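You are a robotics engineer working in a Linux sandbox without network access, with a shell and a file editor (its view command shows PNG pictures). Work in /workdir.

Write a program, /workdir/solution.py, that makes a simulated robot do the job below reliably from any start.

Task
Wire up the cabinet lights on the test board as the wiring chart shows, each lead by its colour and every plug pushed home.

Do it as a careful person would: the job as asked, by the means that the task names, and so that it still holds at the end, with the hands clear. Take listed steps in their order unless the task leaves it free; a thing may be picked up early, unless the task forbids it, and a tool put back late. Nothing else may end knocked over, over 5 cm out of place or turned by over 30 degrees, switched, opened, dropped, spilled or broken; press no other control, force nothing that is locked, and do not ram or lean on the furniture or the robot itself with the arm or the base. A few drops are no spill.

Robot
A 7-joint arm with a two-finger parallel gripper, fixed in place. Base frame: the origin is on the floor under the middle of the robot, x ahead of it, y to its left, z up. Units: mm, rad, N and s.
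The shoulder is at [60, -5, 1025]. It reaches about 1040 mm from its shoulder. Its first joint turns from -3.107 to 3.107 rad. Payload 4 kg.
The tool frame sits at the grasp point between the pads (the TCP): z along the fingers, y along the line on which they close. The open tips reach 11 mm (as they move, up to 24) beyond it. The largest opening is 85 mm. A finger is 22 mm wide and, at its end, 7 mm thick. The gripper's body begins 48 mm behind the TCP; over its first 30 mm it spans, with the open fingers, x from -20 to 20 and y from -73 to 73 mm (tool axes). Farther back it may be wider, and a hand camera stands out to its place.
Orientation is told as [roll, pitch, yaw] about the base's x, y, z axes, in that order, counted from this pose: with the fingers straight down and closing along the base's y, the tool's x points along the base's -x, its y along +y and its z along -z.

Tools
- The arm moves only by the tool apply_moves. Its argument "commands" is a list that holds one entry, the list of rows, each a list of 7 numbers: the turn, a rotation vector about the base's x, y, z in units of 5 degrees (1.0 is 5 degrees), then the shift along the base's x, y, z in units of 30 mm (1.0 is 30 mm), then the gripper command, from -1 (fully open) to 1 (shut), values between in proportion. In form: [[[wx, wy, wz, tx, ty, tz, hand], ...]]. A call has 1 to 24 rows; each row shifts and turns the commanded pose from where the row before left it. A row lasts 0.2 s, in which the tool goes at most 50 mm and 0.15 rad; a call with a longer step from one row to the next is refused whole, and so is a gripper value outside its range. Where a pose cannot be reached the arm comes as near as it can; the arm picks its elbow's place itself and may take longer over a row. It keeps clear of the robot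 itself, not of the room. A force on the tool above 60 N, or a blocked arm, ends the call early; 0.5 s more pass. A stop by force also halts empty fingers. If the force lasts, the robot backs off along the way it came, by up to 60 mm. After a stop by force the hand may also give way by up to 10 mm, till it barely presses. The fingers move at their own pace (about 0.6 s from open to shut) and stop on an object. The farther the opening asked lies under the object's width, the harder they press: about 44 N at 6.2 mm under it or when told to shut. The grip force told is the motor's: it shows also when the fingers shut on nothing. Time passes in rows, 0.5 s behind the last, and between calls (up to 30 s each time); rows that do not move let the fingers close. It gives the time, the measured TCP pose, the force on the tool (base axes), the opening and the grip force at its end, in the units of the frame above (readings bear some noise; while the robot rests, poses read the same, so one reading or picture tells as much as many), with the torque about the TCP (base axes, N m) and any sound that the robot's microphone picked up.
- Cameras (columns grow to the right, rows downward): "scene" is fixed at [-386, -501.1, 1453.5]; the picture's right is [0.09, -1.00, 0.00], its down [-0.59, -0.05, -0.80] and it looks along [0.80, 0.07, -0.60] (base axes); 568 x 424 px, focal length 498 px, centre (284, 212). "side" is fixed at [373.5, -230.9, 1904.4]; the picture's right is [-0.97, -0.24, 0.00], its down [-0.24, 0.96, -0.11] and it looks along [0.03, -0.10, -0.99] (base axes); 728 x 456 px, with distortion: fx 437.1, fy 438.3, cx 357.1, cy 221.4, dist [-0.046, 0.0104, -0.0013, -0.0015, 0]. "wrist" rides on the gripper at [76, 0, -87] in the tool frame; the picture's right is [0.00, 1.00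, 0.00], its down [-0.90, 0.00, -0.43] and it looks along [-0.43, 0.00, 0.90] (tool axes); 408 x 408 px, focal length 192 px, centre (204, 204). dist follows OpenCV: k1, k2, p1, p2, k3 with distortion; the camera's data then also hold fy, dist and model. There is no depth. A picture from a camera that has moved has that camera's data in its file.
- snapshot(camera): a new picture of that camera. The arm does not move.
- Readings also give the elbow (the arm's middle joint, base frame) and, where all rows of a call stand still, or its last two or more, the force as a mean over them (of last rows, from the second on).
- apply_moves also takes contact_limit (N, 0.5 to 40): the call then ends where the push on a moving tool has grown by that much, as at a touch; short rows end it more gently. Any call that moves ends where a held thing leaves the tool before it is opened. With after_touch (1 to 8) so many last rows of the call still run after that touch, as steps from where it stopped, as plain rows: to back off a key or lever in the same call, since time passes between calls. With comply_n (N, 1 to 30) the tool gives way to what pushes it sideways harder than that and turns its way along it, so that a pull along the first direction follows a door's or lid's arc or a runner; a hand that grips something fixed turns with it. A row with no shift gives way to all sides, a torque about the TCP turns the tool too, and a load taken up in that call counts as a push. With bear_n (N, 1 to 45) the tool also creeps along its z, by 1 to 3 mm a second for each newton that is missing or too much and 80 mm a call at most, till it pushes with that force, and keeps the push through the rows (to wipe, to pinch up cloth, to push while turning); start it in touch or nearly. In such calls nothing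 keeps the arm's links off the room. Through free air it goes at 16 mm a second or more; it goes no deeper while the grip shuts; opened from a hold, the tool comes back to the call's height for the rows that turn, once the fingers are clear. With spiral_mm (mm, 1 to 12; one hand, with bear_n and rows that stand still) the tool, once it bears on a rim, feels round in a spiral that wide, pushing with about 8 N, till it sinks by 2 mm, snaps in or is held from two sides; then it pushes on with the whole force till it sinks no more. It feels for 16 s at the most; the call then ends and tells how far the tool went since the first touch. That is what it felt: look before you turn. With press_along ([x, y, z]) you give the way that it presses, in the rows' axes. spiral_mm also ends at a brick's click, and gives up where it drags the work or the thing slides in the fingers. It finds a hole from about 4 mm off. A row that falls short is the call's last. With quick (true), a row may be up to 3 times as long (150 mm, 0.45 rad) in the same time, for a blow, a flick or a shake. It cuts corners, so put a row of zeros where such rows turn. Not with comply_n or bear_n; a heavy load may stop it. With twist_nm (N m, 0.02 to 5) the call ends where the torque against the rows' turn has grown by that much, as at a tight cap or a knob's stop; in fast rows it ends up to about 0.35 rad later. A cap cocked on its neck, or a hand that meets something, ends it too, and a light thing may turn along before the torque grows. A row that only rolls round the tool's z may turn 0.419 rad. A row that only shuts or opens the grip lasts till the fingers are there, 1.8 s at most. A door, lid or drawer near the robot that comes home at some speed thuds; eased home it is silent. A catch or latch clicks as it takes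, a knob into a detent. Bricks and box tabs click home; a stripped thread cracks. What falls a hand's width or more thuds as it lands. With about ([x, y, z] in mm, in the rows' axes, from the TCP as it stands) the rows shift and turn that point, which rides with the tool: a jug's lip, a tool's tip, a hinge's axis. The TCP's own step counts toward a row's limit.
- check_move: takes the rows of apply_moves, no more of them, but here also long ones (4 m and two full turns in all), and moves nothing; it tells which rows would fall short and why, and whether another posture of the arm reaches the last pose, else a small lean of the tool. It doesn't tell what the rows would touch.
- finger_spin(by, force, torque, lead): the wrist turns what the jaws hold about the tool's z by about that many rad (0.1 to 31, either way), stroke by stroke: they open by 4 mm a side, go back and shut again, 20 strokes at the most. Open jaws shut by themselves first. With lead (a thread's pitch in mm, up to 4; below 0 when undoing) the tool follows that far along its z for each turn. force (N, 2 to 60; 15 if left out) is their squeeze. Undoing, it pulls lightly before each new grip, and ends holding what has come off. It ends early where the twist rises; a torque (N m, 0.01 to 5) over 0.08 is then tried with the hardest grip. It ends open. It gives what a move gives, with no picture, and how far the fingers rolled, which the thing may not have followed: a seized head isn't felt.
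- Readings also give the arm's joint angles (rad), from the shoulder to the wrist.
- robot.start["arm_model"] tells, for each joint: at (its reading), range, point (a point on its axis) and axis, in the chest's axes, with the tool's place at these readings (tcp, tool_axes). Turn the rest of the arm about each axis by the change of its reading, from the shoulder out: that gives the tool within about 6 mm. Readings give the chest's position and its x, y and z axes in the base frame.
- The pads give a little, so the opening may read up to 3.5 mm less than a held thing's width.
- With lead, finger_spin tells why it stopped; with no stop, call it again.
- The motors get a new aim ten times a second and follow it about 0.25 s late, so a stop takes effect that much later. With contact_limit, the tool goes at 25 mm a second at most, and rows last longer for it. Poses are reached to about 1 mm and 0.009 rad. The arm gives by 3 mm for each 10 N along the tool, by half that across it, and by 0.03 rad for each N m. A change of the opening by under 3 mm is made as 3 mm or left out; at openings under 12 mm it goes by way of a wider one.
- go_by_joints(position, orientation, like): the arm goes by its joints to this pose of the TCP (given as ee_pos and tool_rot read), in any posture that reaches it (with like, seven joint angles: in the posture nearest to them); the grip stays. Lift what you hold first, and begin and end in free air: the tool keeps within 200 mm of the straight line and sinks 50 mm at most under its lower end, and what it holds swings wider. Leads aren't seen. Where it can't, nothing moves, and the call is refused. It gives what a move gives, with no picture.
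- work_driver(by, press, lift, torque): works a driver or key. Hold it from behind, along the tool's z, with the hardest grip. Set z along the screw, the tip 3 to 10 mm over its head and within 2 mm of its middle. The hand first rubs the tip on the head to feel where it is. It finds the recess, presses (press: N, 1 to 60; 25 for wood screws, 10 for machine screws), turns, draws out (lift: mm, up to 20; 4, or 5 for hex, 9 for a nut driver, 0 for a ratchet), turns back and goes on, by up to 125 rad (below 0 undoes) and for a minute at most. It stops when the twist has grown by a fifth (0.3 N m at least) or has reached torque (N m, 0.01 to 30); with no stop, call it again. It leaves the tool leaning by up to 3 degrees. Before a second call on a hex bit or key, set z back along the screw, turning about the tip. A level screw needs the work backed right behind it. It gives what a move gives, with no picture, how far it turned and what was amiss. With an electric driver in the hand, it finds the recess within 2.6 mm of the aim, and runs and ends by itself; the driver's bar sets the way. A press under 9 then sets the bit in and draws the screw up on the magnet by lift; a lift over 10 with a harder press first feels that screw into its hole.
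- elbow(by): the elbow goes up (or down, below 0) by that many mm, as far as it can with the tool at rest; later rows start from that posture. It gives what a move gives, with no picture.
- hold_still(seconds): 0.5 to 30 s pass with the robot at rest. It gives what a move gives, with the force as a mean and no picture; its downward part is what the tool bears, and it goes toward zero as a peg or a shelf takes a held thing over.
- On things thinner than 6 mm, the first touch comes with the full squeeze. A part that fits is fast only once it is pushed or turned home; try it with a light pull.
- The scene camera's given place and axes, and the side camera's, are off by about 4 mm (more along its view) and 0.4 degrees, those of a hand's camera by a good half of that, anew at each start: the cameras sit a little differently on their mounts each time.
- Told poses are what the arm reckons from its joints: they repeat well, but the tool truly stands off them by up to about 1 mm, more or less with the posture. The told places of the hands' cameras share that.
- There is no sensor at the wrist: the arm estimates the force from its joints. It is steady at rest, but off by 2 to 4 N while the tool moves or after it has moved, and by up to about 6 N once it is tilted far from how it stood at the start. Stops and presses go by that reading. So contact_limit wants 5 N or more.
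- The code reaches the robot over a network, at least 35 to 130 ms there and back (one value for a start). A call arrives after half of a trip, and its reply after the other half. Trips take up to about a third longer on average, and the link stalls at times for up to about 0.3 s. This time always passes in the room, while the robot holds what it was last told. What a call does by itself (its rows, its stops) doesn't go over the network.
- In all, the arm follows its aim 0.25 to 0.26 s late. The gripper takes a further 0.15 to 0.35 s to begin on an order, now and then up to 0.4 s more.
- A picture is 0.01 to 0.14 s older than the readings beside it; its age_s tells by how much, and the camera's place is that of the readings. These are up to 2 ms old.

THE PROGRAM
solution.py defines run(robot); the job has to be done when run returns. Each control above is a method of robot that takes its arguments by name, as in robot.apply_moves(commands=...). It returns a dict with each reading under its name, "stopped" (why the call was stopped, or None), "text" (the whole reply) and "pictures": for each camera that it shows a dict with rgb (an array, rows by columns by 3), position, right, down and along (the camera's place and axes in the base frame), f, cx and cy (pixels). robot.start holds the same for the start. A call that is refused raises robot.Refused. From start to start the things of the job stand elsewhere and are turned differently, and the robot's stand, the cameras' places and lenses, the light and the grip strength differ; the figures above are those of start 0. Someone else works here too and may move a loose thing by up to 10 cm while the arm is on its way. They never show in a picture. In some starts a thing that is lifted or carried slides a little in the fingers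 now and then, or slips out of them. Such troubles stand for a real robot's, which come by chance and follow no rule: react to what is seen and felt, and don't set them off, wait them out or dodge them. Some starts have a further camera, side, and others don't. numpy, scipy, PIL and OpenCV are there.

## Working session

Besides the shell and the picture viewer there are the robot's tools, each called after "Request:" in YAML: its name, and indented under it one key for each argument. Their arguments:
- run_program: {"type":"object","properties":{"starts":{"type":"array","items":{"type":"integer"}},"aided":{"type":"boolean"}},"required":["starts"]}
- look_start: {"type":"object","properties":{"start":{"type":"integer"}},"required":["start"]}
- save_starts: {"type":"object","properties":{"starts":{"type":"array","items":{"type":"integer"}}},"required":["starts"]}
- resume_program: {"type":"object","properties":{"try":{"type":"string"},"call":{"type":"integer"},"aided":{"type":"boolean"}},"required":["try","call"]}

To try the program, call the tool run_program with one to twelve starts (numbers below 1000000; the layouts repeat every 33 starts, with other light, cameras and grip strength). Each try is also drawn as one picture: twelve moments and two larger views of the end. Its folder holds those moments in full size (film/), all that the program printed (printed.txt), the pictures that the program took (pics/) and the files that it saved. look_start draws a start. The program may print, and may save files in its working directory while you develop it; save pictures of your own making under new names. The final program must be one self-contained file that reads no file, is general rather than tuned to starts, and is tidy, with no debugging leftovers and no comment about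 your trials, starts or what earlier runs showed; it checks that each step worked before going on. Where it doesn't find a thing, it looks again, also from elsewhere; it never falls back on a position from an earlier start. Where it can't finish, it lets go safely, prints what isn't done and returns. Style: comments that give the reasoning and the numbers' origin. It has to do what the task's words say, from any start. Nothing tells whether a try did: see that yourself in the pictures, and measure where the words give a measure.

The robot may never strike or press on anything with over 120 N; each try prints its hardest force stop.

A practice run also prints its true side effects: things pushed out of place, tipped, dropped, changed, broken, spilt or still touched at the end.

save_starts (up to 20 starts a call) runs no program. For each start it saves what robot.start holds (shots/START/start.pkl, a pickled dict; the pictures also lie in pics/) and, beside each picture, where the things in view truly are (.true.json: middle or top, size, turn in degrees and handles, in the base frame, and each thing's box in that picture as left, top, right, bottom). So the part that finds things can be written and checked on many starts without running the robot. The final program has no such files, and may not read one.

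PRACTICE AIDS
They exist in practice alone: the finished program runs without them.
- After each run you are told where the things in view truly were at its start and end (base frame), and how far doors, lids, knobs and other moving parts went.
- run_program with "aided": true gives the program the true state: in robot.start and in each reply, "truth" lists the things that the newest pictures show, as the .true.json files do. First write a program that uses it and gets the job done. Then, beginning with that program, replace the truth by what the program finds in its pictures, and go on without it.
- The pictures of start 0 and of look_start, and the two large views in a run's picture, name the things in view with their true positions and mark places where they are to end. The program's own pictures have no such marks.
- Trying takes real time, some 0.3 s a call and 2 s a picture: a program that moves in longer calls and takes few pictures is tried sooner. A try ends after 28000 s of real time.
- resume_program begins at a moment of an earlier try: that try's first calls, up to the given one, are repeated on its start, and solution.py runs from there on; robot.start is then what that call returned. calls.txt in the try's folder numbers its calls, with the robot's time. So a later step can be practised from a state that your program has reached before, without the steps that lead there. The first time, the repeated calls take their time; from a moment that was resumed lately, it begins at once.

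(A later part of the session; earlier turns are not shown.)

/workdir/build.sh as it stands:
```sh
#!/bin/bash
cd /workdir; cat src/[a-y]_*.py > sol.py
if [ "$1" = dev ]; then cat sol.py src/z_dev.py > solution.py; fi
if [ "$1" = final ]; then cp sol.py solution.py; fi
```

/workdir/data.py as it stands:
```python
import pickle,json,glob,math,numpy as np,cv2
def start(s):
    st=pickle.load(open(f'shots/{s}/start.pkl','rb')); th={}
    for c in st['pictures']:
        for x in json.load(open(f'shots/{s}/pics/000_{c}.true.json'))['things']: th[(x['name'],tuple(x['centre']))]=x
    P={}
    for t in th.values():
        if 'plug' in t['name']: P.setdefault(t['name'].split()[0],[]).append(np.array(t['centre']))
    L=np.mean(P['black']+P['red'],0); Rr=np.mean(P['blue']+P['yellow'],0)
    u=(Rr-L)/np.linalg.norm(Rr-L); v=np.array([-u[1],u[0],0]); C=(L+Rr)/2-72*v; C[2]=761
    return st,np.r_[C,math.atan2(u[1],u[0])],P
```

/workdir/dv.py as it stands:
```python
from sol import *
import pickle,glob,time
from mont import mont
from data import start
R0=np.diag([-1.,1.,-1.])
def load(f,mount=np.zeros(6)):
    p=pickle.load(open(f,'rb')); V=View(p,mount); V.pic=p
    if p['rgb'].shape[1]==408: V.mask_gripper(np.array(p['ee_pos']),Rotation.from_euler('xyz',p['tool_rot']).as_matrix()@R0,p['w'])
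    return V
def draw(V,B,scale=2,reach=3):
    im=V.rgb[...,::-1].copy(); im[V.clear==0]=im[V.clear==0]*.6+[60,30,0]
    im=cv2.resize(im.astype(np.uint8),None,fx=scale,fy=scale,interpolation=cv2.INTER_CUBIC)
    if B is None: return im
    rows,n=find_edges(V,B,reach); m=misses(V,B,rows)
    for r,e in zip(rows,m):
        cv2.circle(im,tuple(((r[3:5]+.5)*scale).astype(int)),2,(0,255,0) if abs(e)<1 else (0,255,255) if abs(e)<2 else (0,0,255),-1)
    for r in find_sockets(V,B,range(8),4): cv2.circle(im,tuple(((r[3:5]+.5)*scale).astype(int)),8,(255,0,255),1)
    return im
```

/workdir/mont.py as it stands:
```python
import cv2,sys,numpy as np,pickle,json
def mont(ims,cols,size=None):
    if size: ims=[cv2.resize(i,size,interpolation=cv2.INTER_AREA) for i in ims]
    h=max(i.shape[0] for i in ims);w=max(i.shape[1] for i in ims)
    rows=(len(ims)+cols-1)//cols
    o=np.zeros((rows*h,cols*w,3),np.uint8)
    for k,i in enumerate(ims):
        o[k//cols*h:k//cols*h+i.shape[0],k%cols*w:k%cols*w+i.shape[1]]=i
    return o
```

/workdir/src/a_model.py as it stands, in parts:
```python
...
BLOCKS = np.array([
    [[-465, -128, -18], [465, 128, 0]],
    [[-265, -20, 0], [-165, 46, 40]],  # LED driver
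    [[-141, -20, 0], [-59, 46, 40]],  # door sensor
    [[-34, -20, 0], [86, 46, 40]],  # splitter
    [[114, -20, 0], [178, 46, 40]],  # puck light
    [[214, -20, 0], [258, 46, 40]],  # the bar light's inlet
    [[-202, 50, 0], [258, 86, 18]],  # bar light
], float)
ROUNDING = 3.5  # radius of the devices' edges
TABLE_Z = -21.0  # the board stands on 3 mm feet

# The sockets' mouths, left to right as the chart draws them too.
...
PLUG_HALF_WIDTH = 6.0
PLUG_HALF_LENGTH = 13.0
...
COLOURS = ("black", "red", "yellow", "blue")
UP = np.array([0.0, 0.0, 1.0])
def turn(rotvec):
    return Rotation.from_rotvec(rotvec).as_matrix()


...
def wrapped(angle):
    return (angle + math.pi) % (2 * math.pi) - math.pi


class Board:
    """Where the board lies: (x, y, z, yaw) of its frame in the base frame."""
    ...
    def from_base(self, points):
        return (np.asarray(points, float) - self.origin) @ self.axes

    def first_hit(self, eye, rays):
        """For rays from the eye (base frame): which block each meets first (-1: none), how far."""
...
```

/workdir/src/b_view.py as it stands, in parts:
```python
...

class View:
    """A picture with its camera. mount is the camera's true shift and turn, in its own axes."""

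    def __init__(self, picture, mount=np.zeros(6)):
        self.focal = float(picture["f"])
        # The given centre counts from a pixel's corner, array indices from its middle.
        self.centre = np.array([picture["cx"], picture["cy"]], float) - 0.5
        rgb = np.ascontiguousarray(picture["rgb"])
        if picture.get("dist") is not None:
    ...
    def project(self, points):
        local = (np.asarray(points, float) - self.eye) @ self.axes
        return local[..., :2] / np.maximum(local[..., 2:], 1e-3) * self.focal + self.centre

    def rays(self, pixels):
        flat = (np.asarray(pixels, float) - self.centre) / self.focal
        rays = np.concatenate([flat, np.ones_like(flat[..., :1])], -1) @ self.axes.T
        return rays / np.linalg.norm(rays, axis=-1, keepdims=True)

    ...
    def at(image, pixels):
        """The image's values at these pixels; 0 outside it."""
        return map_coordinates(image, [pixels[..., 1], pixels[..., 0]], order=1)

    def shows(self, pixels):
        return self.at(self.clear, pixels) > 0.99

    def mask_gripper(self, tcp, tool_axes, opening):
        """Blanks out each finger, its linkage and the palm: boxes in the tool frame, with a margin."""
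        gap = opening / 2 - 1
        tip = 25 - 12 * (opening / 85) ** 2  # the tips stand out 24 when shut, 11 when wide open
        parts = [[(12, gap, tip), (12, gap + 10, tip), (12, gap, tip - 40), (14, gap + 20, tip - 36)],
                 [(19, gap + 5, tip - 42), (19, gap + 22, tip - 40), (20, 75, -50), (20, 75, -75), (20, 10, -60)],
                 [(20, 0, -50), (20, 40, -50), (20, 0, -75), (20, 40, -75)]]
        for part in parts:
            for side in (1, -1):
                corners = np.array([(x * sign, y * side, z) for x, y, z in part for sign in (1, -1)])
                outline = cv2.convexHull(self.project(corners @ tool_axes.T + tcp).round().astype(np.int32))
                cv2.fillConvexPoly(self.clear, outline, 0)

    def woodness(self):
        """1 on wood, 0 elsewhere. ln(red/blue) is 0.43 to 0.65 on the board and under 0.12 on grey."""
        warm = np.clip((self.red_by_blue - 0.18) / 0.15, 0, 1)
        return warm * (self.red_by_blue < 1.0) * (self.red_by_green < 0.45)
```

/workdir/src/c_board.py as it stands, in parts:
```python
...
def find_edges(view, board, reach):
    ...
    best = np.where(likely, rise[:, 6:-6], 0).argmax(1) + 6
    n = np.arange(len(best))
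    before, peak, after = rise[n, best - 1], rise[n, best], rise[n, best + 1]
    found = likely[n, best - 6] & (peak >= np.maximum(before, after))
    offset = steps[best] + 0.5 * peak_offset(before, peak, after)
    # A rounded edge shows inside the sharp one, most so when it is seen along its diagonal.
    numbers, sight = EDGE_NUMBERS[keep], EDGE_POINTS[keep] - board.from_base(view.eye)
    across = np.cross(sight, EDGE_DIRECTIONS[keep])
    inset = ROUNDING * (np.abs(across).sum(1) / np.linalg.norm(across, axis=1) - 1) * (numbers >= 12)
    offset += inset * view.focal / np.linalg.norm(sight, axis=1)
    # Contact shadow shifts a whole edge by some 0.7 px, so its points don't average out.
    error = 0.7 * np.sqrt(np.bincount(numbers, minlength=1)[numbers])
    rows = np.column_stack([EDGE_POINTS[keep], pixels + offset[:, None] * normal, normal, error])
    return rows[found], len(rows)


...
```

View /workdir/v/a.png

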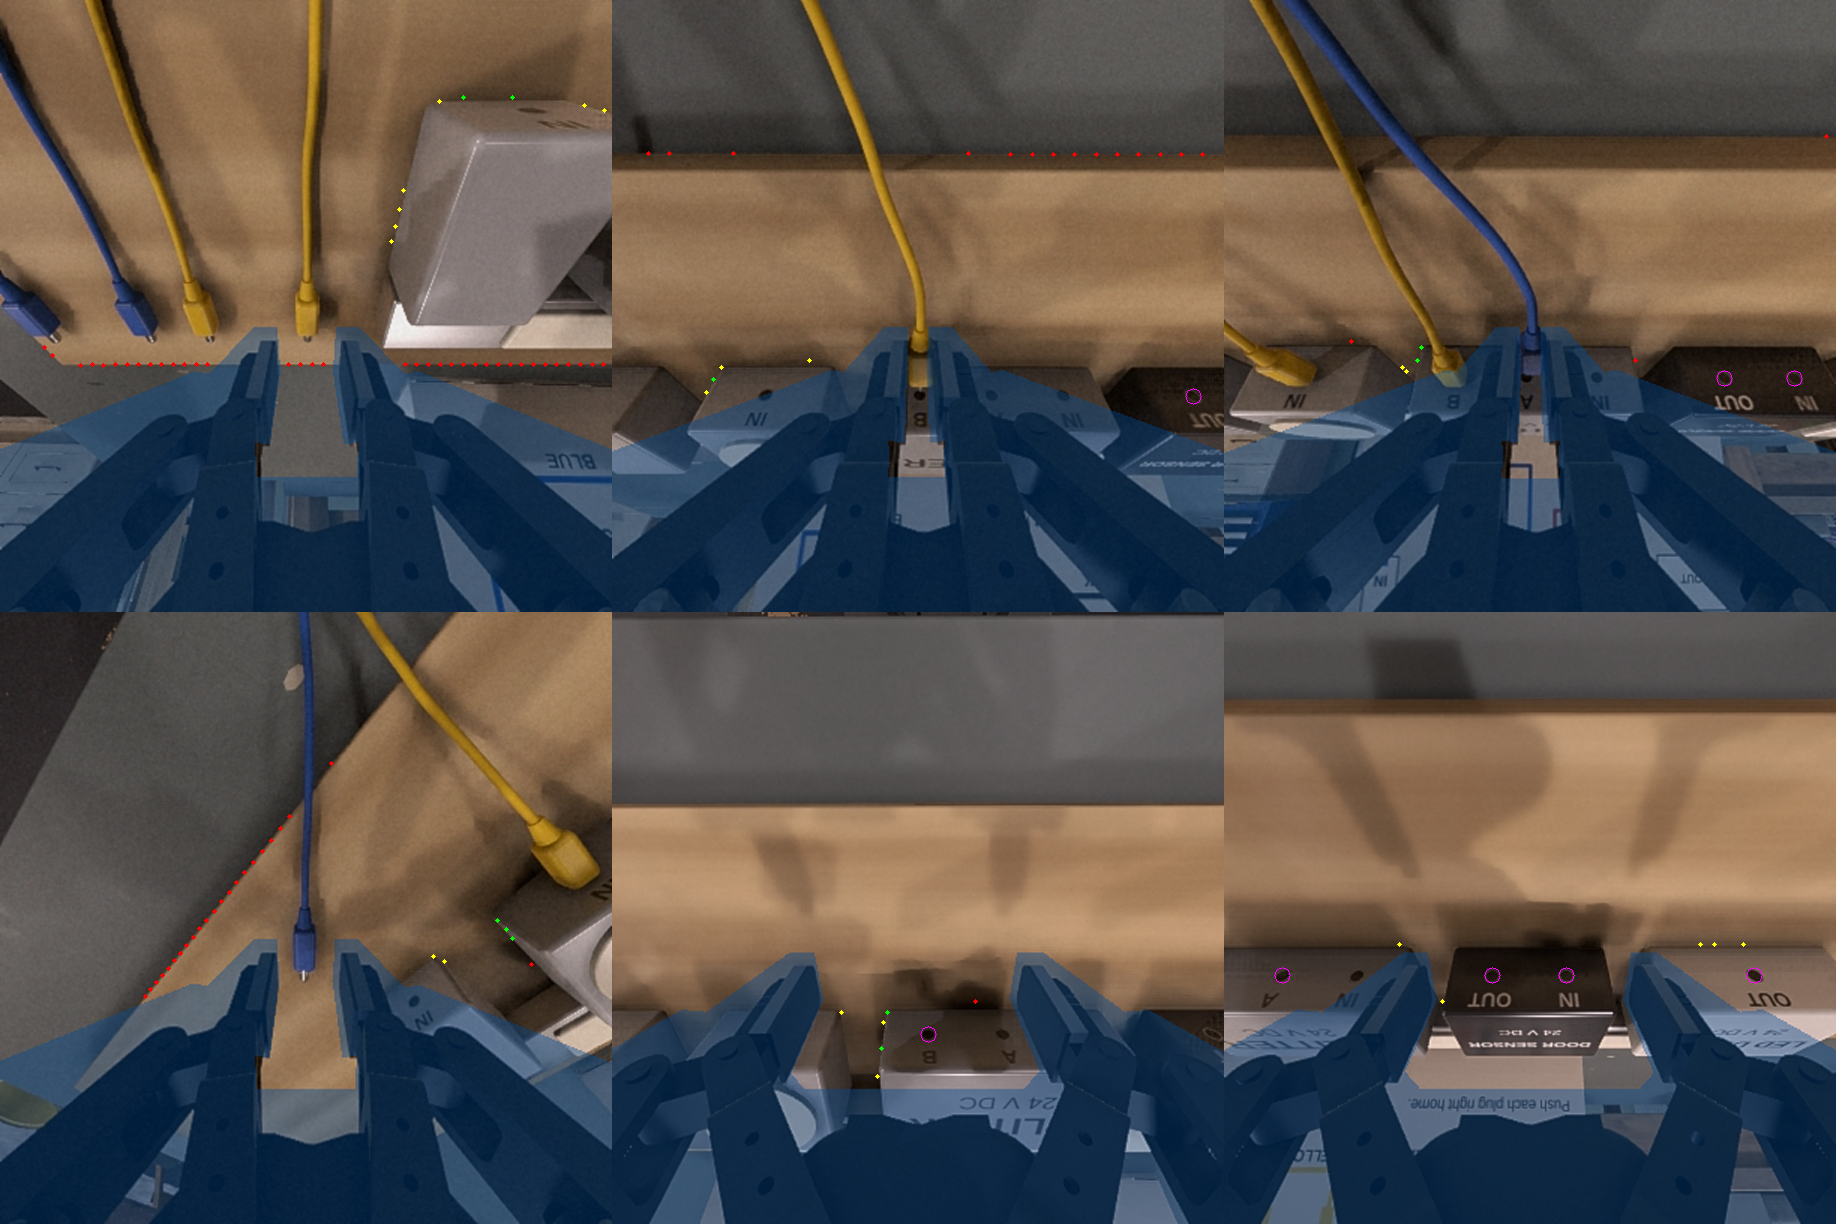

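```bash
cd /workdir; python - <<'EOF'
p='src/a_model.py'; s=open(p).read()
s=s.replace("[[-465, -128, -18], [465, 128, 0]],","[[-465, -128, -21], [465, 128, 0]],").replace("[258, 86, 18]],","[258, 86, 20]],")
s=s.replace("ROUNDING = 3.5  # radius of the devices' edges\nTABLE_Z = -21.0  # the board stands on 3 mm feet\n","ROUNDING = 2.5  # radius of the blocks' edges\nTABLE_Z = BLOCKS[0, 0, 2]\n")
open(p,'w').write(s)
p='src/c_board.py'; s=open(p).read()
s=s.replace(" * (numbers >= 12)","")
open(p,'w').write(s)
p='src/b_view.py'; s=open(p).read()
a=s.index("        parts = [["); b=s.index("        for part in parts:")
s=s[:a]+"""        parts = [[(12, gap, tip), (12, gap + 10, tip), (12, gap, tip - 40), (13, gap + 18, tip - 38)],
                 [(13, gap, tip - 38), (12, gap + 31, tip - 45), (12, 75, -50), (20, 75, -75), (20, 10, -60)],
                 [(20, 0, -50), (20, 40, -50), (20, 0, -75), (20, 40, -75)]]
"""+s[b:]
s=s.rstrip()+'''

    def likeness(self, colour):
        """1 where a pixel has a lead's colour, 0 where not; each ramp lies midway to wood and grey."""
        def ramp(values, zero, one):
            return np.clip((values - zero) / (one - zero), 0, 1)

        if colour == "yellow":
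            return ramp(self.red_by_blue, 0.75, 1.15) * ramp(self.red_by_green, 0.7, 0.5)
        if colour == "red":
            return ramp(self.red_by_green, 0.4, 0.8)
        if colour == "blue":
            return ramp(self.red_by_blue, 0.0, -0.5)
        # Black has no hue: it is much darker than what lies round it, and less warm than shaded wood.
        red = self.rgb[..., 0]
        around = cv2.blur(cv2.morphologyEx(cv2.blur(red, (3, 3)), cv2.MORPH_CLOSE, np.ones((35, 35))), (9, 9))
        return (ramp(red / (around + 1), 0.75, 0.5) * ramp(self.red_by_blue, 0.55, 0.35)
                * ramp(self.red_by_blue, -0.5, -0.3))

'''
open(p,'w').write(s)
EOF
cat > src/d_plug.py <<'EOF'

# ---------------------------------------------------------------------------------------------
# Finding plugs
# ---------------------------------------------------------------------------------------------

class Plug:
    """A plug's pose in the base frame: its body's middle, where it points, how far its nose dips."""

    def __init__(self, middle, azimuth, dip=0.0, match=0.0):
        self.middle, self.azimuth, self.dip, self.match = np.array(middle, float), azimuth, dip, match
        self.axes = turn(azimuth * UP) @ turn([0, dip, 0])  # x along the barrel, z up


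def plug_parts():
    """The corners of the plug's convex parts, in its own axes: body, sleeve and a stub of cord."""
    half = np.array([PLUG_HALF_LENGTH, PLUG_HALF_WIDTH, PLUG_HALF_WIDTH])
    signs = np.array([(x, y, z) for x in (1, -1) for y in (1, -1) for z in (1, -1)])
    body = np.vstack([signs * (half - 1.3 * (1 - face)) for face in np.eye(3)])  # 1.3 mm bevels

    def cone(*rings):
        angles = np.arange(10) * math.pi / 5
        return np.array([(x, r * math.cos(a), r * math.sin(a)) for x, r in rings for a in angles])

    return body, cone((-13, 4), (-23, 2.8)), cone((-23, 1.9), (-45, 1.9))


PLUG_PARTS = plug_parts()


def outside_outline(view, middle, axes, pixels, parts=PLUG_PARTS):
    """How many px each pixel lies outside the plug's outline (below 0: inside)."""
    distances = []
    for part in parts:
        corners = view.project(part @ axes.T + middle)
        hull = corners[cv2.convexHull(corners.astype(np.float32), returnPoints=False)[:, 0]]
        sides = np.roll(hull, -1, 0) - hull
        normals = sides[:, ::-1] * [1, -1] / (np.linalg.norm(sides, axis=1, keepdims=True) + 1e-9)
        distances.append((pixels @ normals.T - (hull * normals).sum(1)).max(1))
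    return np.min(distances, 0)


def fit_outline(views, colour, pose_of, spread):
    """Fits the plug's outline to the coloured pixels. pose_of turns the unknowns into middle and axes.

    The unknowns start at 0 and are expected within spread. Gives them and the share by which
    outline and colour overlap (1 is perfect; 0 if a view shows too little of the plug).
    """
    colours = [view.likeness(colour) for view in views]
    values, overlap = np.zeros(len(spread)), 0.0
    for blur in (2.0, 0.8):  # px; the soft outline pulls from afar, the sharp one is exact
        middle, axes = pose_of(values)
        # 12 mm round the plug, up to where the cord may begin to bend away.
        near = np.array([(x, y, z) for x in (-29, 22) for y in (-12, 12) for z in (-6, 6)], float)
        samples = []
        for view, image in zip(views, colours):
            region = np.zeros(image.shape, np.uint8)
            cv2.fillConvexPoly(region, cv2.convexHull(view.project(near @ axes.T + middle).round().astype(np.int32)), 1)
            rows, columns = np.nonzero(region * view.clear)
            if len(rows) < 60:
                return values, 0.0
            softened = cv2.GaussianBlur(image, (0, 0), blur - 0.5)
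            samples.append((np.column_stack([columns, rows]).astype(float), softened[rows, columns]))

        def drawn(trial):
            pose = pose_of(trial)
            return np.concatenate([0.5 - 0.5 * np.tanh(0.8 * outside_outline(view, *pose, pixels) / blur)
                                   for view, (pixels, _) in zip(views, samples)])

        seen = np.concatenate([sample[1] for sample in samples])
        values = least_squares(lambda trial: np.concatenate([drawn(trial) - seen, trial / spread]), values,
                               x_scale=spread, max_nfev=15).x
        model = drawn(values)
        overlap = np.minimum(model, seen).sum() / max(np.maximum(model, seen).sum(), 1.0)
    return values, overlap


def fit_plug(views, colour, guess, free):
    """The plug near the guess. Its height and dip are left free only with views from two sides."""
    def plug_of(values):
        return Plug(guess.middle + values[:3], guess.azimuth + values[3], guess.dip + values[4])

    def pose_of(values):
        plug = plug_of(values)
        return plug.middle, plug.axes

    values, overlap = fit_outline(views, colour, pose_of,
                                  np.array([10, 10, 10, 0.5, 0.2] if free else [10, 10, 0.02, 0.5, 0.001]))
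    plug = plug_of(values)
    plug.match = overlap
    return plug


def resting_place(view, board, point):
    """Where a plug seen towards this point lies: on the board, else on the table beside it."""
    ray = view.rays(view.project(point))
    for floor in (0.0, TABLE_Z):
        place = view.eye + ray * (board.origin[2] + floor + PLUG_HALF_WIDTH - view.eye[2]) / ray[2]
        if (np.abs(board.from_base(place)[:2]) < BLOCKS[0, 1, :2]).all():
            break
    return place


def find_plugs(view, board, colour):
    """The plugs of this colour that lie in the view, best match first."""
    cell = 2.0
    axis = np.arange(-300, 301, cell)
    level = board.origin[2] + PLUG_HALF_WIDTH
    below = view.eye + view.axes[:, 2] * (level - view.eye[2]) / view.axes[2, 2]
    plane = below + np.stack([*np.meshgrid(axis, axis), np.zeros((len(axis),) * 2)], -1)
    flat = view.at(view.likeness(colour) * view.clear, view.project(plane))
    # The pattern: a body, a cord behind it, and neither beside it or ahead. The gaps leave room for
    # the plug's sides, which show in a slanting view.
    dx, dy = np.meshgrid(*[np.arange(-36, 37, cell)] * 2)
    azimuths = np.radians(np.arange(0, 360, 10))
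    scores = []
    for azimuth in azimuths:
        ahead = dx * math.cos(azimuth) + dy * math.sin(azimuth)
        aside = np.abs(dy * math.cos(azimuth) - dx * math.sin(azimuth))
        body = (np.abs(ahead) < 13) & (aside < 6)
        cord = (ahead < -13) & (ahead > -34) & (aside < 2.5)
        beside = (ahead > -30) & (ahead < 16) & (aside > np.where(ahead < -20, 7, 10)) & (aside < 16)
        before = (ahead > 22) & (ahead < 34) & (aside < 6)
        pattern = 0.75 * (body / body.sum() - beside / beside.sum()) + 0.25 * (cord / cord.sum() - before / before.sum())
        scores.append(cv2.filter2D(flat, -1, pattern.astype(np.float32), borderType=cv2.BORDER_CONSTANT))
    best, way = np.max(scores, 0), np.argmax(scores, 0)
    plugs = []
    for _ in range(6):
        spot = np.unravel_index(best.argmax(), best.shape)
        if best[spot] < 0.5:  # a bare cord scores up to 0.45, a plug 0.6 and more
            break
        best[np.linalg.norm(plane - plane[spot], axis=2) < 20] = 0
        middle = resting_place(view, board, plane[spot])
        plug = max((fit_plug([view], colour, Plug(middle, azimuths[way[spot]] + flip), False) for flip in (0, math.pi)),
                   key=lambda found: found.match)
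        if plug.match > 0.55 and all(np.linalg.norm(plug.middle - other.middle) > 10 for other in plugs):
            plugs.append(plug)
    return sorted(plugs, key=lambda found: -found.match)

EOF
./build.sh; cat > t3.py <<'EOF'
from dv import *
import sys
def test(fs,s,mount,cols=None):
  st,b,P=start(s); B=Board(b)
  for f in fs:
    V=load(f,mount)
    if V.rgb.shape[1]!=408: continue
    out=[]; t=time.time()
    for col in cols or [c for c in COLOURS if c in f]:
        T=[x for x in (V.pic.get('truth') or []) if x['name']==col+' plug'] or [dict(centre=p,yaw=math.degrees(b[3])) for p in P[col]]
        for p in find_plugs(V,B,col):
            x=min(T,key=lambda x:np.linalg.norm(x['centre']-p.middle)); e=(p.middle-x['centre'])@p.axes
            if B.from_base(x['centre'])[2]>12 and np.linalg.norm(e)<45: out.append('seated %.2f'%p.match); continue
            out.append('%s %.2f (%.1f %.1f %.1f) %.0f'%(col[:3],p.match,*e,math.degrees(wrapped(p.azimuth-math.radians(x['yaw']+90)))))
    print(f.split('/')[-1][:-4],' | '.join(out))
m13=np.array([0,-.5,-.8,.003,-.001,.001])
test(['runs/005_start13/v%02d.pkl'%n for n in (0,1,2,3,4,9,11,12,13,14,20,22,25,26,27)],13,m13,COLOURS)
test(sorted(glob.glob('runs/009_start13/*over.pkl')),13,m13)
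test(sorted(glob.glob('runs/009_start18/*over.pkl')+glob.glob('runs/009_start18/*up.pkl')),18,np.zeros(6))
EOF
time python t3.py
```

```text
v00 yel 0.84 (-2.2 -0.1 -0.0) -1 | yel 0.82 (-2.3 -0.4 -0.0) -1 | blu 0.74 (-0.4 0.0 -0.0) 0 | blu 0.72 (-0.0 -0.2 -0.0) -1
v01 bla 0.83 (-205.0 -515.3 0.0) 17 | bla 0.66 (200.2 -1005.1 -21.0) -10 | bla 0.62 (-34.2 -550.8 0.0) 1 | bla 0.57 (150.2 -1016.8 -21.0) -6 | yel 0.86 (-1.4 -0.1 -0.0) 0 | yel 0.74 (-16.1 1.9 0.0) 3 | blu 0.81 (0.3 -0.0 -0.0) -0 | blu 0.77 (0.6 -0.6 -0.0) -2
v02 yel 0.91 (-0.3 -0.1 0.0) 0 | yel 0.88 (0.1 -0.1 0.0) 1 | blu 0.84 (0.7 -0.6 -0.0) -2 | blu 0.81 (0.4 -0.5 -0.0) -1
v03 bla 0.61 (-527.4 -111.2 -21.0) 91 | yel 0.88 (-0.2 0.1 -0.0) 0 | yel 0.87 (-0.4 0.3 0.0) -1 | yel 0.76 (91.8 -3.4 0.0) -177 | yel 0.61 (-23.0 0.5 -0.0) 1 | blu 0.90 (-0.1 -0.7 -0.0) 0 | blu 0.79 (0.2 -0.4 -0.0) -1
v04 bla 0.76 (-449.9 266.1 -21.0) 89 | bla 0.73 (496.9 -247.9 -21.0) -93 | yel 0.87 (-0.3 -0.2 -0.0) -2 | blu 0.77 (3.7 -0.3 0.0) -1 | blu 0.73 (-0.2 -0.7 -0.0) -3
v09 bla 0.58 (169.5 -204.5 -0.0) -46
v11 red 0.79 (-51.0 -6.6 0.0) -3
v12 bla 0.77 (-68.7 43.5 0.0) 14 | bla 0.71 (33.5 269.6 -21.0) 97 | bla 0.64 (15.3 3.3 -0.0) 10 | bla 0.60 (-184.4 223.4 -21.0) 95 | red 0.84 (0.0 0.3 -0.0) 2
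v13 bla 0.56 (13.8 358.5 -0.0) 175 | bla 0.55 (-543.7 -108.7 -21.0) 91 | red 0.85 (-0.1 0.9 -0.0) 2 | red 0.84 (-0.1 0.6 -0.0) 2
v14 bla 0.56 (118.6 599.4 0.0) -176 | yel 0.77 (-1.1 0.8 -0.0) -1 | yel 0.68 (-1.4 1.5 -0.0) 1 | blu 0.64 (0.0 -0.4 -0.0) -3
v20 bla 0.63 (7.3 4.4 -0.0) 12 | bla 0.61 (108.9 -354.0 -0.0) -27 | bla 0.60 (68.1 243.6 0.0) -168 | bla 0.60 (-284.9 158.8 -21.0) 142 | red 0.82 (0.5 0.5 0.0) 4
v22 bla 0.78 (-190.9 235.4 -21.0) 98 | bla 0.67 (488.4 -8.5 -21.0) -78 | yel 0.89 (-0.1 0.2 -0.0) -1
v25 bla 0.82 (-171.0 322.4 -21.0) 105 | bla 0.61 (8.4 -216.2 0.0) -11 | bla 0.56 (108.2 199.2 -0.0) -172 | red 0.84 (-0.2 1.9 -0.0) 4 | red 0.81 (-0.2 1.3 -0.0) 2
v26 bla 0.83 (52.0 264.2 -21.0) 104 | bla 0.76 (149.2 246.0 -21.0) 100 | bla 0.72 (-112.6 177.1 -21.0) 12 | bla 0.68 (0.2 1.1 -0.0) 3 | bla 0.62 (0.2 1.9 -0.0) 7 | red 0.90 (-0.0 0.4 -0.0) 0 | red 0.88 (-0.2 0.6 -0.0) 1
v27 bla 0.76 (5.5 7.5 -0.0) 19 | bla 0.68 (0.2 1.2 -0.0) 4 | red 0.91 (0.2 0.4 -0.0) 1 | red 0.90 (0.1 0.5 -0.0) 1
01_yellow_over yel 0.90 (-0.8 0.0 0.0) -0 | yel 0.89 (-0.7 0.3 -0.0) 1
02_yellow_over yel 0.89 (-0.4 0.2 -0.0) 0 | yel 0.89 (-1.0 -0.1 -0.0) -1 | yel 0.67 (-17.2 -0.1 -0.0) -1
08_yellow_over yel 0.88 (-0.9 0.8 0.0) -0 | yel 0.66 (-18.1 1.5 -0.0) 1
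09_yellow_over yel 0.90 (-0.1 1.0 -0.0) 0
15_blue_over blu 0.84 (0.1 0.0 -0.0) -0 | blu 0.81 (0.3 -0.4 -0.0) -1
16_blue_over blu 0.86 (0.3 0.0 -0.0) -0 | blu 0.82 (0.5 -0.3 -0.0) -1
22_blue_over seated 0.96 | blu 0.84 (0.7 -0.1 -0.0) -0
23_blue_over blu 0.86 (0.8 -0.2 -0.0) -1
29_red_over red 0.89 (-0.4 0.2 -0.0) 1 | red 0.87 (0.4 0.5 -0.0) 1
30_red_over red 0.89 (0.6 0.3 -0.0) 1 | red 0.83 (-0.7 -0.0 -0.0) 0
36_red_over red 0.89 (0.5 0.2 -0.0) -0
37_red_over red 0.89 (0.5 0.4 -0.0) -0
43_black_over bla 0.76 (1.1 -0.2 -0.0) -0 | bla 0.72 (0.6 0.9 -0.0) 3 | bla 0.60 (-250.6 77.4 -21.0) -109
44_black_over bla 0.73 (0.5 0.5 -0.0) 3 | bla 0.62 (1.0 -0.1 -0.0) 0 | bla 0.61 (16.7 -124.7 -21.0) 171 | bla 0.55 (-203.7 6.3 -21.0) -122
50_black_over bla 0.77 (1.1 0.3 -0.0) -1 | bla 0.66 (-57.6 144.7 -21.0) -31 | bla 0.60 (-147.2 -145.4 -21.0) -152 | bla 0.59 (-76.6 141.7 -21.0) -33 | bla 0.58 (-96.1 145.5 -21.0) -31
51_black_over bla 0.80 (0.7 0.4 -0.0) 1 | bla 0.60 (-11.7 173.2 -21.0) -16
01_yellow_over yel 0.90 (1.3 -0.9 -0.0) -0 | yel 0.85 (1.7 0.5 0.0) 0
02_yellow_over yel 0.91 (2.2 -0.8 0.0) -0 | yel 0.87 (2.7 0.9 0.0) -0
06_yellow_up seated 0.73 | yel 0.71 (1.4 0.3 -0.0) 1
08_yellow_over yel 0.86 (2.0 2.3 0.0) 1 | seated 0.79 | yel 0.62 (-20.0 2.0 -0.0) -0
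09_yellow_over yel 0.88 (1.2 1.6 0.0) 1
13_yellow_up seated 0.78 | seated 0.76
15_blue_over blu 0.87 (2.7 0.3 -0.0) 0 | blu 0.83 (3.5 -1.8 -0.0) -1
16_blue_over blu 0.88 (22.5 -9.9 -0.0) -1 | blu 0.87 (20.7 -0.5 -0.0) 0
20_blue_up seated 0.76
22_blue_over blu 0.84 (3.1 0.6 -0.0) -0
23_blue_over blu 0.87 (3.9 1.6 -0.0) -0
27_blue_up seated 0.86
29_red_over red 0.90 (2.0 1.3 -0.0) 1 | red 0.89 (2.1 1.6 -0.0) 1
30_red_over red 0.91 (2.9 2.5 -0.0) 1 | red 0.86 (2.3 1.6 -0.0) 1
34_red_up red 0.92 (5.4 2.9 0.0) 2 | seated 0.75
36_red_over red 0.90 (1.8 2.0 -0.0) 0
37_red_over red 0.90 (3.0 1.4 0.0) 1
41_red_up seated 0.76 | seated 0.74
43_black_over bla 0.75 (159.4 171.9 -21.0) 18 | bla 0.74 (4.6 0.5 -0.0) -0 | bla 0.73 (3.8 3.2 -0.0) 3 | bla 0.57 (-271.0 50.1 -21.0) -117
44_black_over bla 0.81 (-191.2 -182.0 -21.0) -172 | bla 0.73 (4.4 3.7 -0.0) 3 | bla 0.64 (4.4 0.6 -0.0) 0 | bla 0.61 (26.4 -239.3 -21.0) 20
48_black_up bla 0.71 (5.0 2.9 -0.0) 1 | bla 0.64 (-249.0 -216.5 -35.0) 87 | bla 0.58 (-76.9 90.1 -14.0) 177 | bla 0.58 (79.7 3.7 -14.0) -50
50_black_over bla 0.78 (163.3 110.8 -21.0) 69 | bla 0.77 (3.9 2.1 -0.0) -0 | bla 0.60 (-50.3 -103.5 -35.0) -94 | seated 0.60 | bla 0.58 (-70.0 70.4 -21.0) 71
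51_black_over bla 0.80 (4.3 0.4 -0.0) 0 | bla 0.56 (-63.1 70.5 -21.0) 72
55_black_up bla 0.83 (152.0 156.9 -35.0) 92 | bla 0.76 (173.8 248.3 -35.0) 16 | seated 0.70 | bla 0.65 (221.0 174.0 -35.0) -83 | bla 0.64 (172.1 -119.0 -35.0) 29
real	1m59.585s
user	1m58.353s
sys	0m1.256s
```

```bash
cd /workdir; python - <<'EOF'
from dv import *
st,b,P=start(18); B=Board(b)
for f in ('15_blue_over','16_blue_over','17_blue_shut'):
    V=load('runs/009_start18/%s.pkl'%f); print(f,V.pic['age_s'],B.from_base(V.pic['ee_pos']).round(1),[(B.from_base(t['centre']).round(1),t['yaw']) for t in V.pic['truth'] if t['name']=='blue plug'])
ims=[]
for f in ['009_start18/43_black_over','009_start18/44_black_over','009_start18/50_black_over','009_start13/44_black_over','009_start13/51_black_over','005_start13/v26']:
    V=load('runs/%s.pkl'%f); ims.append(draw(V,None,1.5)[:450,150:460]); 
for f in ['009_start18/43_black_over','009_start18/44_black_over','009_start18/50_black_over','009_start13/44_black_over','009_start13/51_black_over','005_start13/v26']:
    V=load('runs/%s.pkl'%f); ims.append(cv2.cvtColor(cv2.resize((V.likeness('black')*V.clear*255).astype(np.uint8),None,fx=1.5,fy=1.5),cv2.COLOR_GRAY2BGR)[:450,150:460])
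    t=[t for t in V.pic['truth'] or [] if t['name']=='black plug']
    for x in t:
        px=V.project(np.array(x['centre'])+[0,0,6]); 
        if V.shows(px[None])[0]: i,j=px.round().astype(int); print(f,V.rgb[j-1:j+2,i-1:i+2].mean((0,1)).round(),V.rgb[j,i+22],V.rgb[j,i-22])
cv2.imwrite('v/a.png',mont(ims,6))
EOF
```

```text
15_blue_over 0.086 [385.3  59.9  97.7] [(array([387. ,  72.5,   6. ]), -131.0), (array([443. ,  71.9,   6. ]), -131.0)]
16_blue_over 0.085 [386.7  61.5  60.9] [(array([387. ,  72.5,   6. ]), -131.0), (array([443. ,  71.9,   6. ]), -131.0)]
17_blue_shut 0.088 [385.5  60.4  27.2] [(array([385.5,  71.2,   6. ]), -131.0), (array([443. ,  71.9,   6. ]), -131.0)]
009_start18/43_black_over [60. 54. 54.] [79. 76. 73.] [168. 129.  91.]
009_start18/43_black_over [71. 65. 64.] [155. 121.  85.] [133. 101.  69.]
009_start18/44_black_over [62. 55. 55.] [145. 116.  89.] [159. 127.  89.]
009_start18/44_black_over [82. 76. 73.] [109.  84.  62.] [119.  88.  63.]
009_start18/50_black_over [56. 49. 49.] [150. 115.  82.] [183. 147. 110.]
009_start13/44_black_over [54. 48. 48.] [87. 83. 84.] [163. 125.  92.]
009_start13/44_black_over [87. 78. 78.] [105.  80.  59.] [128.  96.  70.]
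009_start13/51_black_over [51. 45. 46.] [136. 105.  80.] [140. 106.  77.]
005_start13/v26 [48. 42. 42.] [177. 145. 116.] [192. 151. 110.]
005_start13/v26 [56. 49. 50.] [60. 46. 40.] [194. 153. 117.]
```

View /workdir/v/a.png

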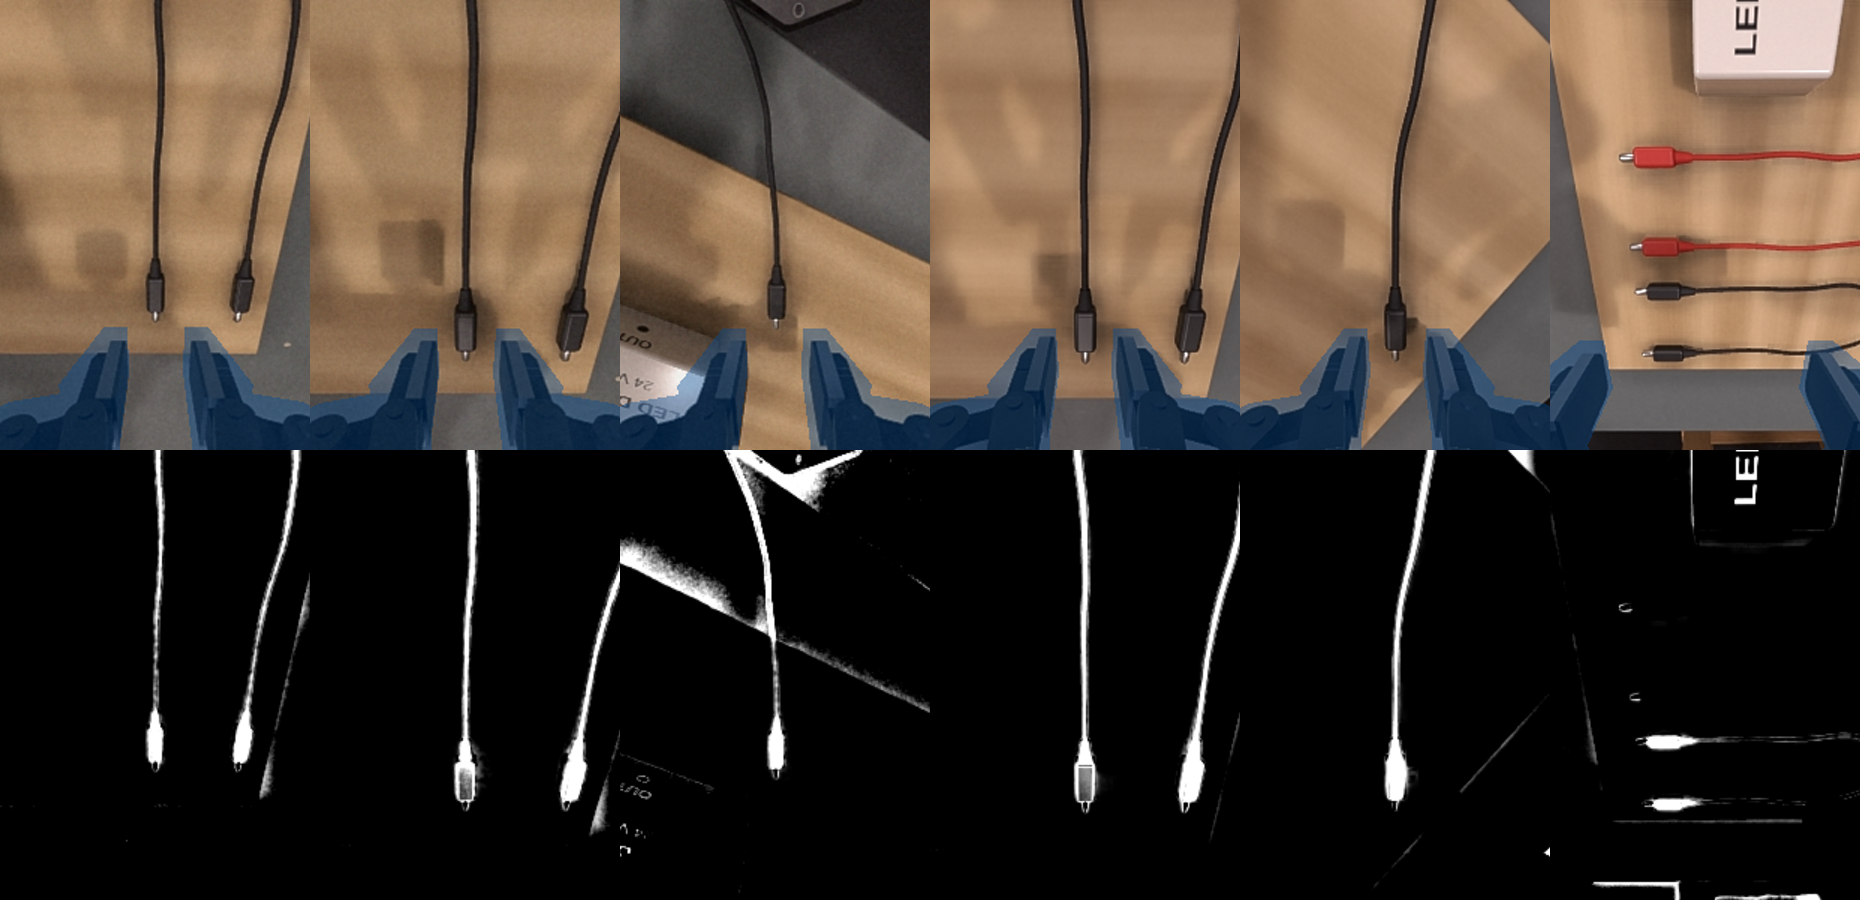

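```bash
cd /workdir; python - <<'EOF'
from dv import *
st,b,P=start(18); B=Board(b)
for f in sorted(glob.glob('runs/009_start18/*.pkl'))[12:19]:
    V=load(f)
    if V.rgb.shape[1]!=408: continue
    R=Rotation.from_euler('xyz',V.pic['tool_rot']).as_matrix()@R0
    print(f[-20:],((V.told_eye-V.pic['ee_pos'])@R).round(1),V.pic['tool_rot'],(R.T@V.told_axes[:,2]).round(3))
V=load('runs/009_start18/16_blue_over.pkl')
for t in V.pic['truth']:
    if t['name']=='blue plug': print(V.project(np.array(t['centre'])),t['box'] if 'box' in t else t)
print([V.project(p.middle) for p in find_plugs(V,B,'blue')])
EOF
grep -n -B3 -A3 "snap 16" runs/009_start18/printed.txt | cut -c1-230
```

```text
t18/13_yellow_up.pkl [ 75.7  -0.2 -88. ] [0.0, -0.01, -0.709] [-0.432 -0.     0.902]
t18/15_blue_over.pkl [ 75.4  -0.4 -86.9] [-0.005, -0.585, -0.705] [-0.431  0.     0.902]
t18/16_blue_over.pkl [ 73.5  -0.3 -89.5] [-0.007, -0.572, -0.705] [-0.433 -0.001  0.902]
t18/17_blue_shut.pkl [ 75.5  -0.3 -87.3] [-0.003, -0.566, -0.709] [-0.429  0.002  0.903]
rt18/18_blue_pre.pkl [ 75.7  -0.4 -87. ] [-0.004, -0.564, -0.708] [-0.431  0.001  0.903]
art18/19_blue_in.pkl [ 75.8  -0.2 -87.1] [-0.01, -0.565, -0.712] [-0.431  0.001  0.902]
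[204.02248402 186.17338422] {'name': 'blue plug', 'centre': [242.0, -825.0, 767.0], 'size': [12.0, 12.0, 46.0], 'yaw': -131.0, 'tilt': 90, 'foot_top_z': [761.0, 773.0]}
[132.2786143  185.05557177] {'name': 'blue plug', 'centre': [205.0, -867.0, 767.0], 'size': [12.0, 12.0, 46.0], 'yaw': -131.0, 'tilt': 90, 'foot_top_z': [761.0, 773.0]}
[array([128.2554734 , 200.24960587]), array([203.27680694, 200.38938447])]
54-snap 15 blue_over
55-PLUG blue 0 [387.  73.   6.] 0 90 lean 33
56-t 60.5 p [233.9, -817.6, 821.9] [-0.007, -0.572, -0.705] F [-0.4, 1.0, 2.3] w 28.1 0.0 q [-1.381, 1.288, 0.562, 0.532, 2.082, -1.094, 1.121] stop 
57:snap 16 blue_over
58-PLUG blue 0 [387.  73.   6.] 0 90 lean 32
59-t 62.3 p [233.9, -815.9, 787.9] [-0.003, -0.566, -0.709] F [1.1, 1.3, 3.9] w 28.1 0.1 q [-1.377, 1.326, 0.555, 0.55, 2.065, -1.054, 1.152] stop 
60-t 64.2 p [233.8, -815.9, 788.2] [-0.003, -0.566, -0.709] F [0.9, 1.0, 3.3] w 12.0 32.5 q [-1.377, 1.326, 0.555, 0.552, 2.065, -1.054, 1.152] stop 
```

```bash
cd /workdir; python - <<'EOF'
p='src/b_view.py'; s=open(p).read()
a=s.index("    def likeness(self")
s=s[:a]+'''    def likeness(self, colour, board):
        """How much each pixel has a lead's colour (0 to 1), and where that can be told at all.

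        Each ramp lies midway between the lead's colour ratio and that of the wood or the grey table.
        """
        if colour == "yellow":
            return ramp(self.red_by_blue, 0.75, 1.15) * ramp(self.red_by_green, 0.7, 0.5), self.clear
        if colour == "red":
            return ramp(self.red_by_green, 0.4, 0.8), self.clear
        if colour == "blue":
            return ramp(self.red_by_blue, 0.0, -0.5), self.clear
        # Black has no hue: it is much darker than the surface round it, or grey where wood should
        # be (its top can shine as bright as the table). Against the devices it can't be told.
        red = self.rgb[..., 0]
        pixels = np.indices(red.shape)[::-1].reshape(2, -1).T
        block = board.first_hit(self.eye, self.rays(pixels))[0].reshape(red.shape)
        around = np.zeros_like(red)
        for surface in (block == 0, block < 0):
            around += surface * cv2.morphologyEx(cv2.blur(red, (3, 3)) * surface, cv2.MORPH_CLOSE, np.ones((31, 31)))
        dark = ramp(red / (around + 1), 0.7, 0.5) * ramp(self.red_by_blue, 0.5, 0.35)
        wood = cv2.erode((block == 0).astype(np.float32), np.ones((7, 7)))
        grey = wood * ramp(self.red_by_blue, 0.3, 0.2) * ramp(red / (around + 1), 0.95, 0.8)
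        black = cv2.morphologyEx(np.maximum(dark, grey) * ramp(self.red_by_blue, -0.5, -0.3),
                                 cv2.MORPH_CLOSE, np.ones((5, 5)))
        return black, self.clear * (block <= 0)

'''
s=s.replace("""class View:""","""def ramp(values, zero, one):
    return np.clip((values - zero) / (one - zero), 0, 1)


class View:""")
s=s.replace("warm = np.clip((self.red_by_blue - 0.18) / 0.15, 0, 1)\n        return warm *","return ramp(self.red_by_blue, 0.18, 0.33) *")
open(p,'w').write(s)
p='src/d_plug.py'; s=open(p).read()
a=s.index("def fit_outline("); b=s.index("def resting_place")
s=s[:a]+'''def fit_outline(sights, pose_of, spread):
    """Fits the plug's outline to the coloured pixels of sights, each (view, likeness, usable).

    pose_of turns the unknowns, which start at 0 and are expected within spread, into the plug's
    middle and axes. Gives them, and the share by which outline and colour overlap (1 is perfect).
    """
    # 12 mm round the plug, up to where the cord may begin to bend away.
    near = np.array([(x, y, z) for x in (-33, 24) for y in (-13, 13) for z in (-6, 6)], float)
    values = np.zeros(len(spread))
    for blur in (2.0, 0.8):  # px; the soft outline pulls from afar, the sharp one is exact
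        middle, axes = pose_of(values)
        samples = []
        for view, likeness, usable in sights:
            region = np.zeros(usable.shape, np.uint8)
            cv2.fillConvexPoly(region, cv2.convexHull(view.project(near @ axes.T + middle).round().astype(np.int32)), 1)
            rows, columns = np.nonzero(region * usable)
            if len(rows) < 60:
                return values, 0.0
            softened = cv2.GaussianBlur(likeness, (0, 0), blur - 0.5)
            samples.append((view, np.column_stack([columns, rows]).astype(float), softened[rows, columns]))

        def drawn(trial):
            pose = pose_of(trial)
            return np.concatenate([0.5 - 0.5 * np.tanh(outside_outline(view, *pose, pixels) / blur)
                                   for view, pixels, _ in samples])

        seen = np.concatenate([sample[2] for sample in samples])
        values = least_squares(lambda trial: np.concatenate([drawn(trial) - seen, trial / spread]), values,
                               x_scale=spread, max_nfev=12).x
    model = drawn(values)
    return values, np.minimum(model, seen).sum() / max(np.maximum(model, seen).sum(), 1.0)


def fit_plug(sights, guess):
    """The plug near the guess. Its height and dip are left free only with views from two sides."""
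    def plug_of(values):
        return Plug(guess.middle + values[:3], guess.azimuth + values[3], guess.dip + values[4])

    def pose_of(values):
        plug = plug_of(values)
        return plug.middle, plug.axes

    spread = [10, 10, 10, 0.5, 0.2] if len(sights) > 1 else [10, 10, 0.02, 0.5, 0.001]
    values, overlap = fit_outline(sights, pose_of, np.array(spread))
    plug = plug_of(values)
    # What can't be seen is no evidence: the match falls with the hidden share of the plug's axis.
    spine = plug.middle + np.arange(-25, 18, 3)[:, None] * plug.axes[:, 0]
    plug.match = overlap * max(view.at(usable, view.project(spine)).mean() for view, _, usable in sights)
    return plug


'''+s[b:]
s=s.replace("""    flat = view.at(view.likeness(colour) * view.clear, view.project(plane))
""","""    likeness, usable = view.likeness(colour, board)
    flat = view.at(likeness * usable, view.project(plane))
""")
a=s.index("        plug = max((fit_plug(")
s=s[:a]+'''        plugs += [fit_plug([(view, likeness, usable)], Plug(middle, azimuths[way[spot]] + flip)) for flip in (0, math.pi)]
    distinct = []
    for plug in sorted(plugs, key=lambda found: -found.match):
        # A poorer match on a plug's own sleeve is no second plug.
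        offsets = [(plug.middle - other.middle) @ other.axes for other in distinct]
        if plug.match > 0.6 and all(abs(ahead) > 28 or abs(aside) > 9 for ahead, aside, _ in offsets):
            distinct.append(plug)
    return distinct

'''
open(p,'w').write(s)
EOF
./build.sh; sed -i "s/for p in find_plugs(V,B,col):/for p in find_plugs(V,B,col):\n            if np.abs(B.from_base(p.middle))[1]>128+60 or np.abs(B.from_base(p.middle))[0]>520: out.append('far%.2f'%p.match); continue/" t3.py;  time python t3.py | grep -v "_yellow\|_blue\|_red"
```

```text
v00 yel 0.86 (-2.4 -0.0 0.0) -0 | yel 0.82 (-2.2 -0.4 -0.0) -1 | blu 0.76 (-0.5 0.0 -0.0) 0 | blu 0.74 (-0.3 -0.3 -0.0) -1
v01 far0.65 | yel 0.87 (-1.4 -0.0 -0.0) 0 | blu 0.82 (0.3 -0.0 -0.0) -0 | blu 0.78 (0.5 -0.7 -0.0) -2
v02 yel 0.91 (-0.3 -0.1 0.0) 0 | blu 0.84 (0.8 -0.7 -0.0) -2 | blu 0.82 (0.4 -0.6 -0.0) -2
v03 yel 0.89 (-0.2 0.1 -0.0) -0 | yel 0.86 (-0.4 0.3 0.0) -0 | blu 0.84 (-0.0 -0.7 -0.0) -1 | blu 0.79 (0.2 -0.5 -0.0) -2
v04 yel 0.88 (-0.3 -0.2 -0.0) -2 | blu 0.73 (0.1 -1.0 -0.0) -4
v09 
v11 
v12 far0.68 | red 0.86 (0.1 0.3 -0.0) 2
v13 red 0.87 (-0.1 0.9 -0.0) 3 | red 0.86 (-0.1 0.6 -0.0) 3
v14 yel 0.77 (-1.0 0.7 -0.0) -1 | yel 0.69 (-1.2 1.3 -0.0) -0 | blu 0.65 (-0.1 -0.6 -0.0) -4
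v20 bla 0.62 (8.2 4.5 0.0) 13
v22 yel 0.90 (-0.1 0.2 -0.0) -2
v25 far0.61 | red 0.86 (-0.2 1.9 -0.0) 4 | red 0.82 (-0.2 1.3 -0.0) 1
v26 bla 0.63 (2.4 1.1 -0.0) 4 | far0.60 | red 0.92 (0.0 0.4 -0.0) 0 | red 0.90 (-0.2 0.6 -0.0) 1
v27 bla 0.63 (1.1 1.8 -0.0) 6 | red 0.92 (0.2 0.4 -0.0) 1 | red 0.92 (0.1 0.5 -0.0) 1
43_black_over bla 0.74 (3.8 -0.2 -0.0) -1 | bla 0.70 (2.8 1.2 -0.0) 3 | far0.62
44_black_over bla 0.78 (3.6 -0.2 -0.0) 0 | bla 0.72 (2.6 0.9 -0.0) 3
50_black_over bla 0.75 (2.7 0.2 -0.0) -1 | far0.63
51_black_over bla 0.78 (1.3 0.4 -0.0) 1
43_black_over far0.77 | bla 0.72 (6.7 0.5 -0.0) -0 | bla 0.70 (5.5 3.3 -0.0) 3
44_black_over bla 0.78 (5.9 0.6 -0.0) 0 | bla 0.71 (5.7 4.0 -0.0) 4
48_black_up bla 0.69 (6.1 3.5 -0.0) 3 | bla 0.63 (301.5 145.1 -35.0) -78
50_black_over bla 0.74 (6.1 2.0 -0.0) -1 | bla 0.73 (164.7 108.7 -21.0) 70
51_black_over bla 0.79 (5.1 0.4 -0.0) 0
55_black_up far0.76 | bla 0.61 (222.1 172.1 -35.0) -82 | bla 0.61 (-182.4 98.9 -35.0) -157
real	1m44.808s
user	1m46.156s
sys	0m1.832s
```

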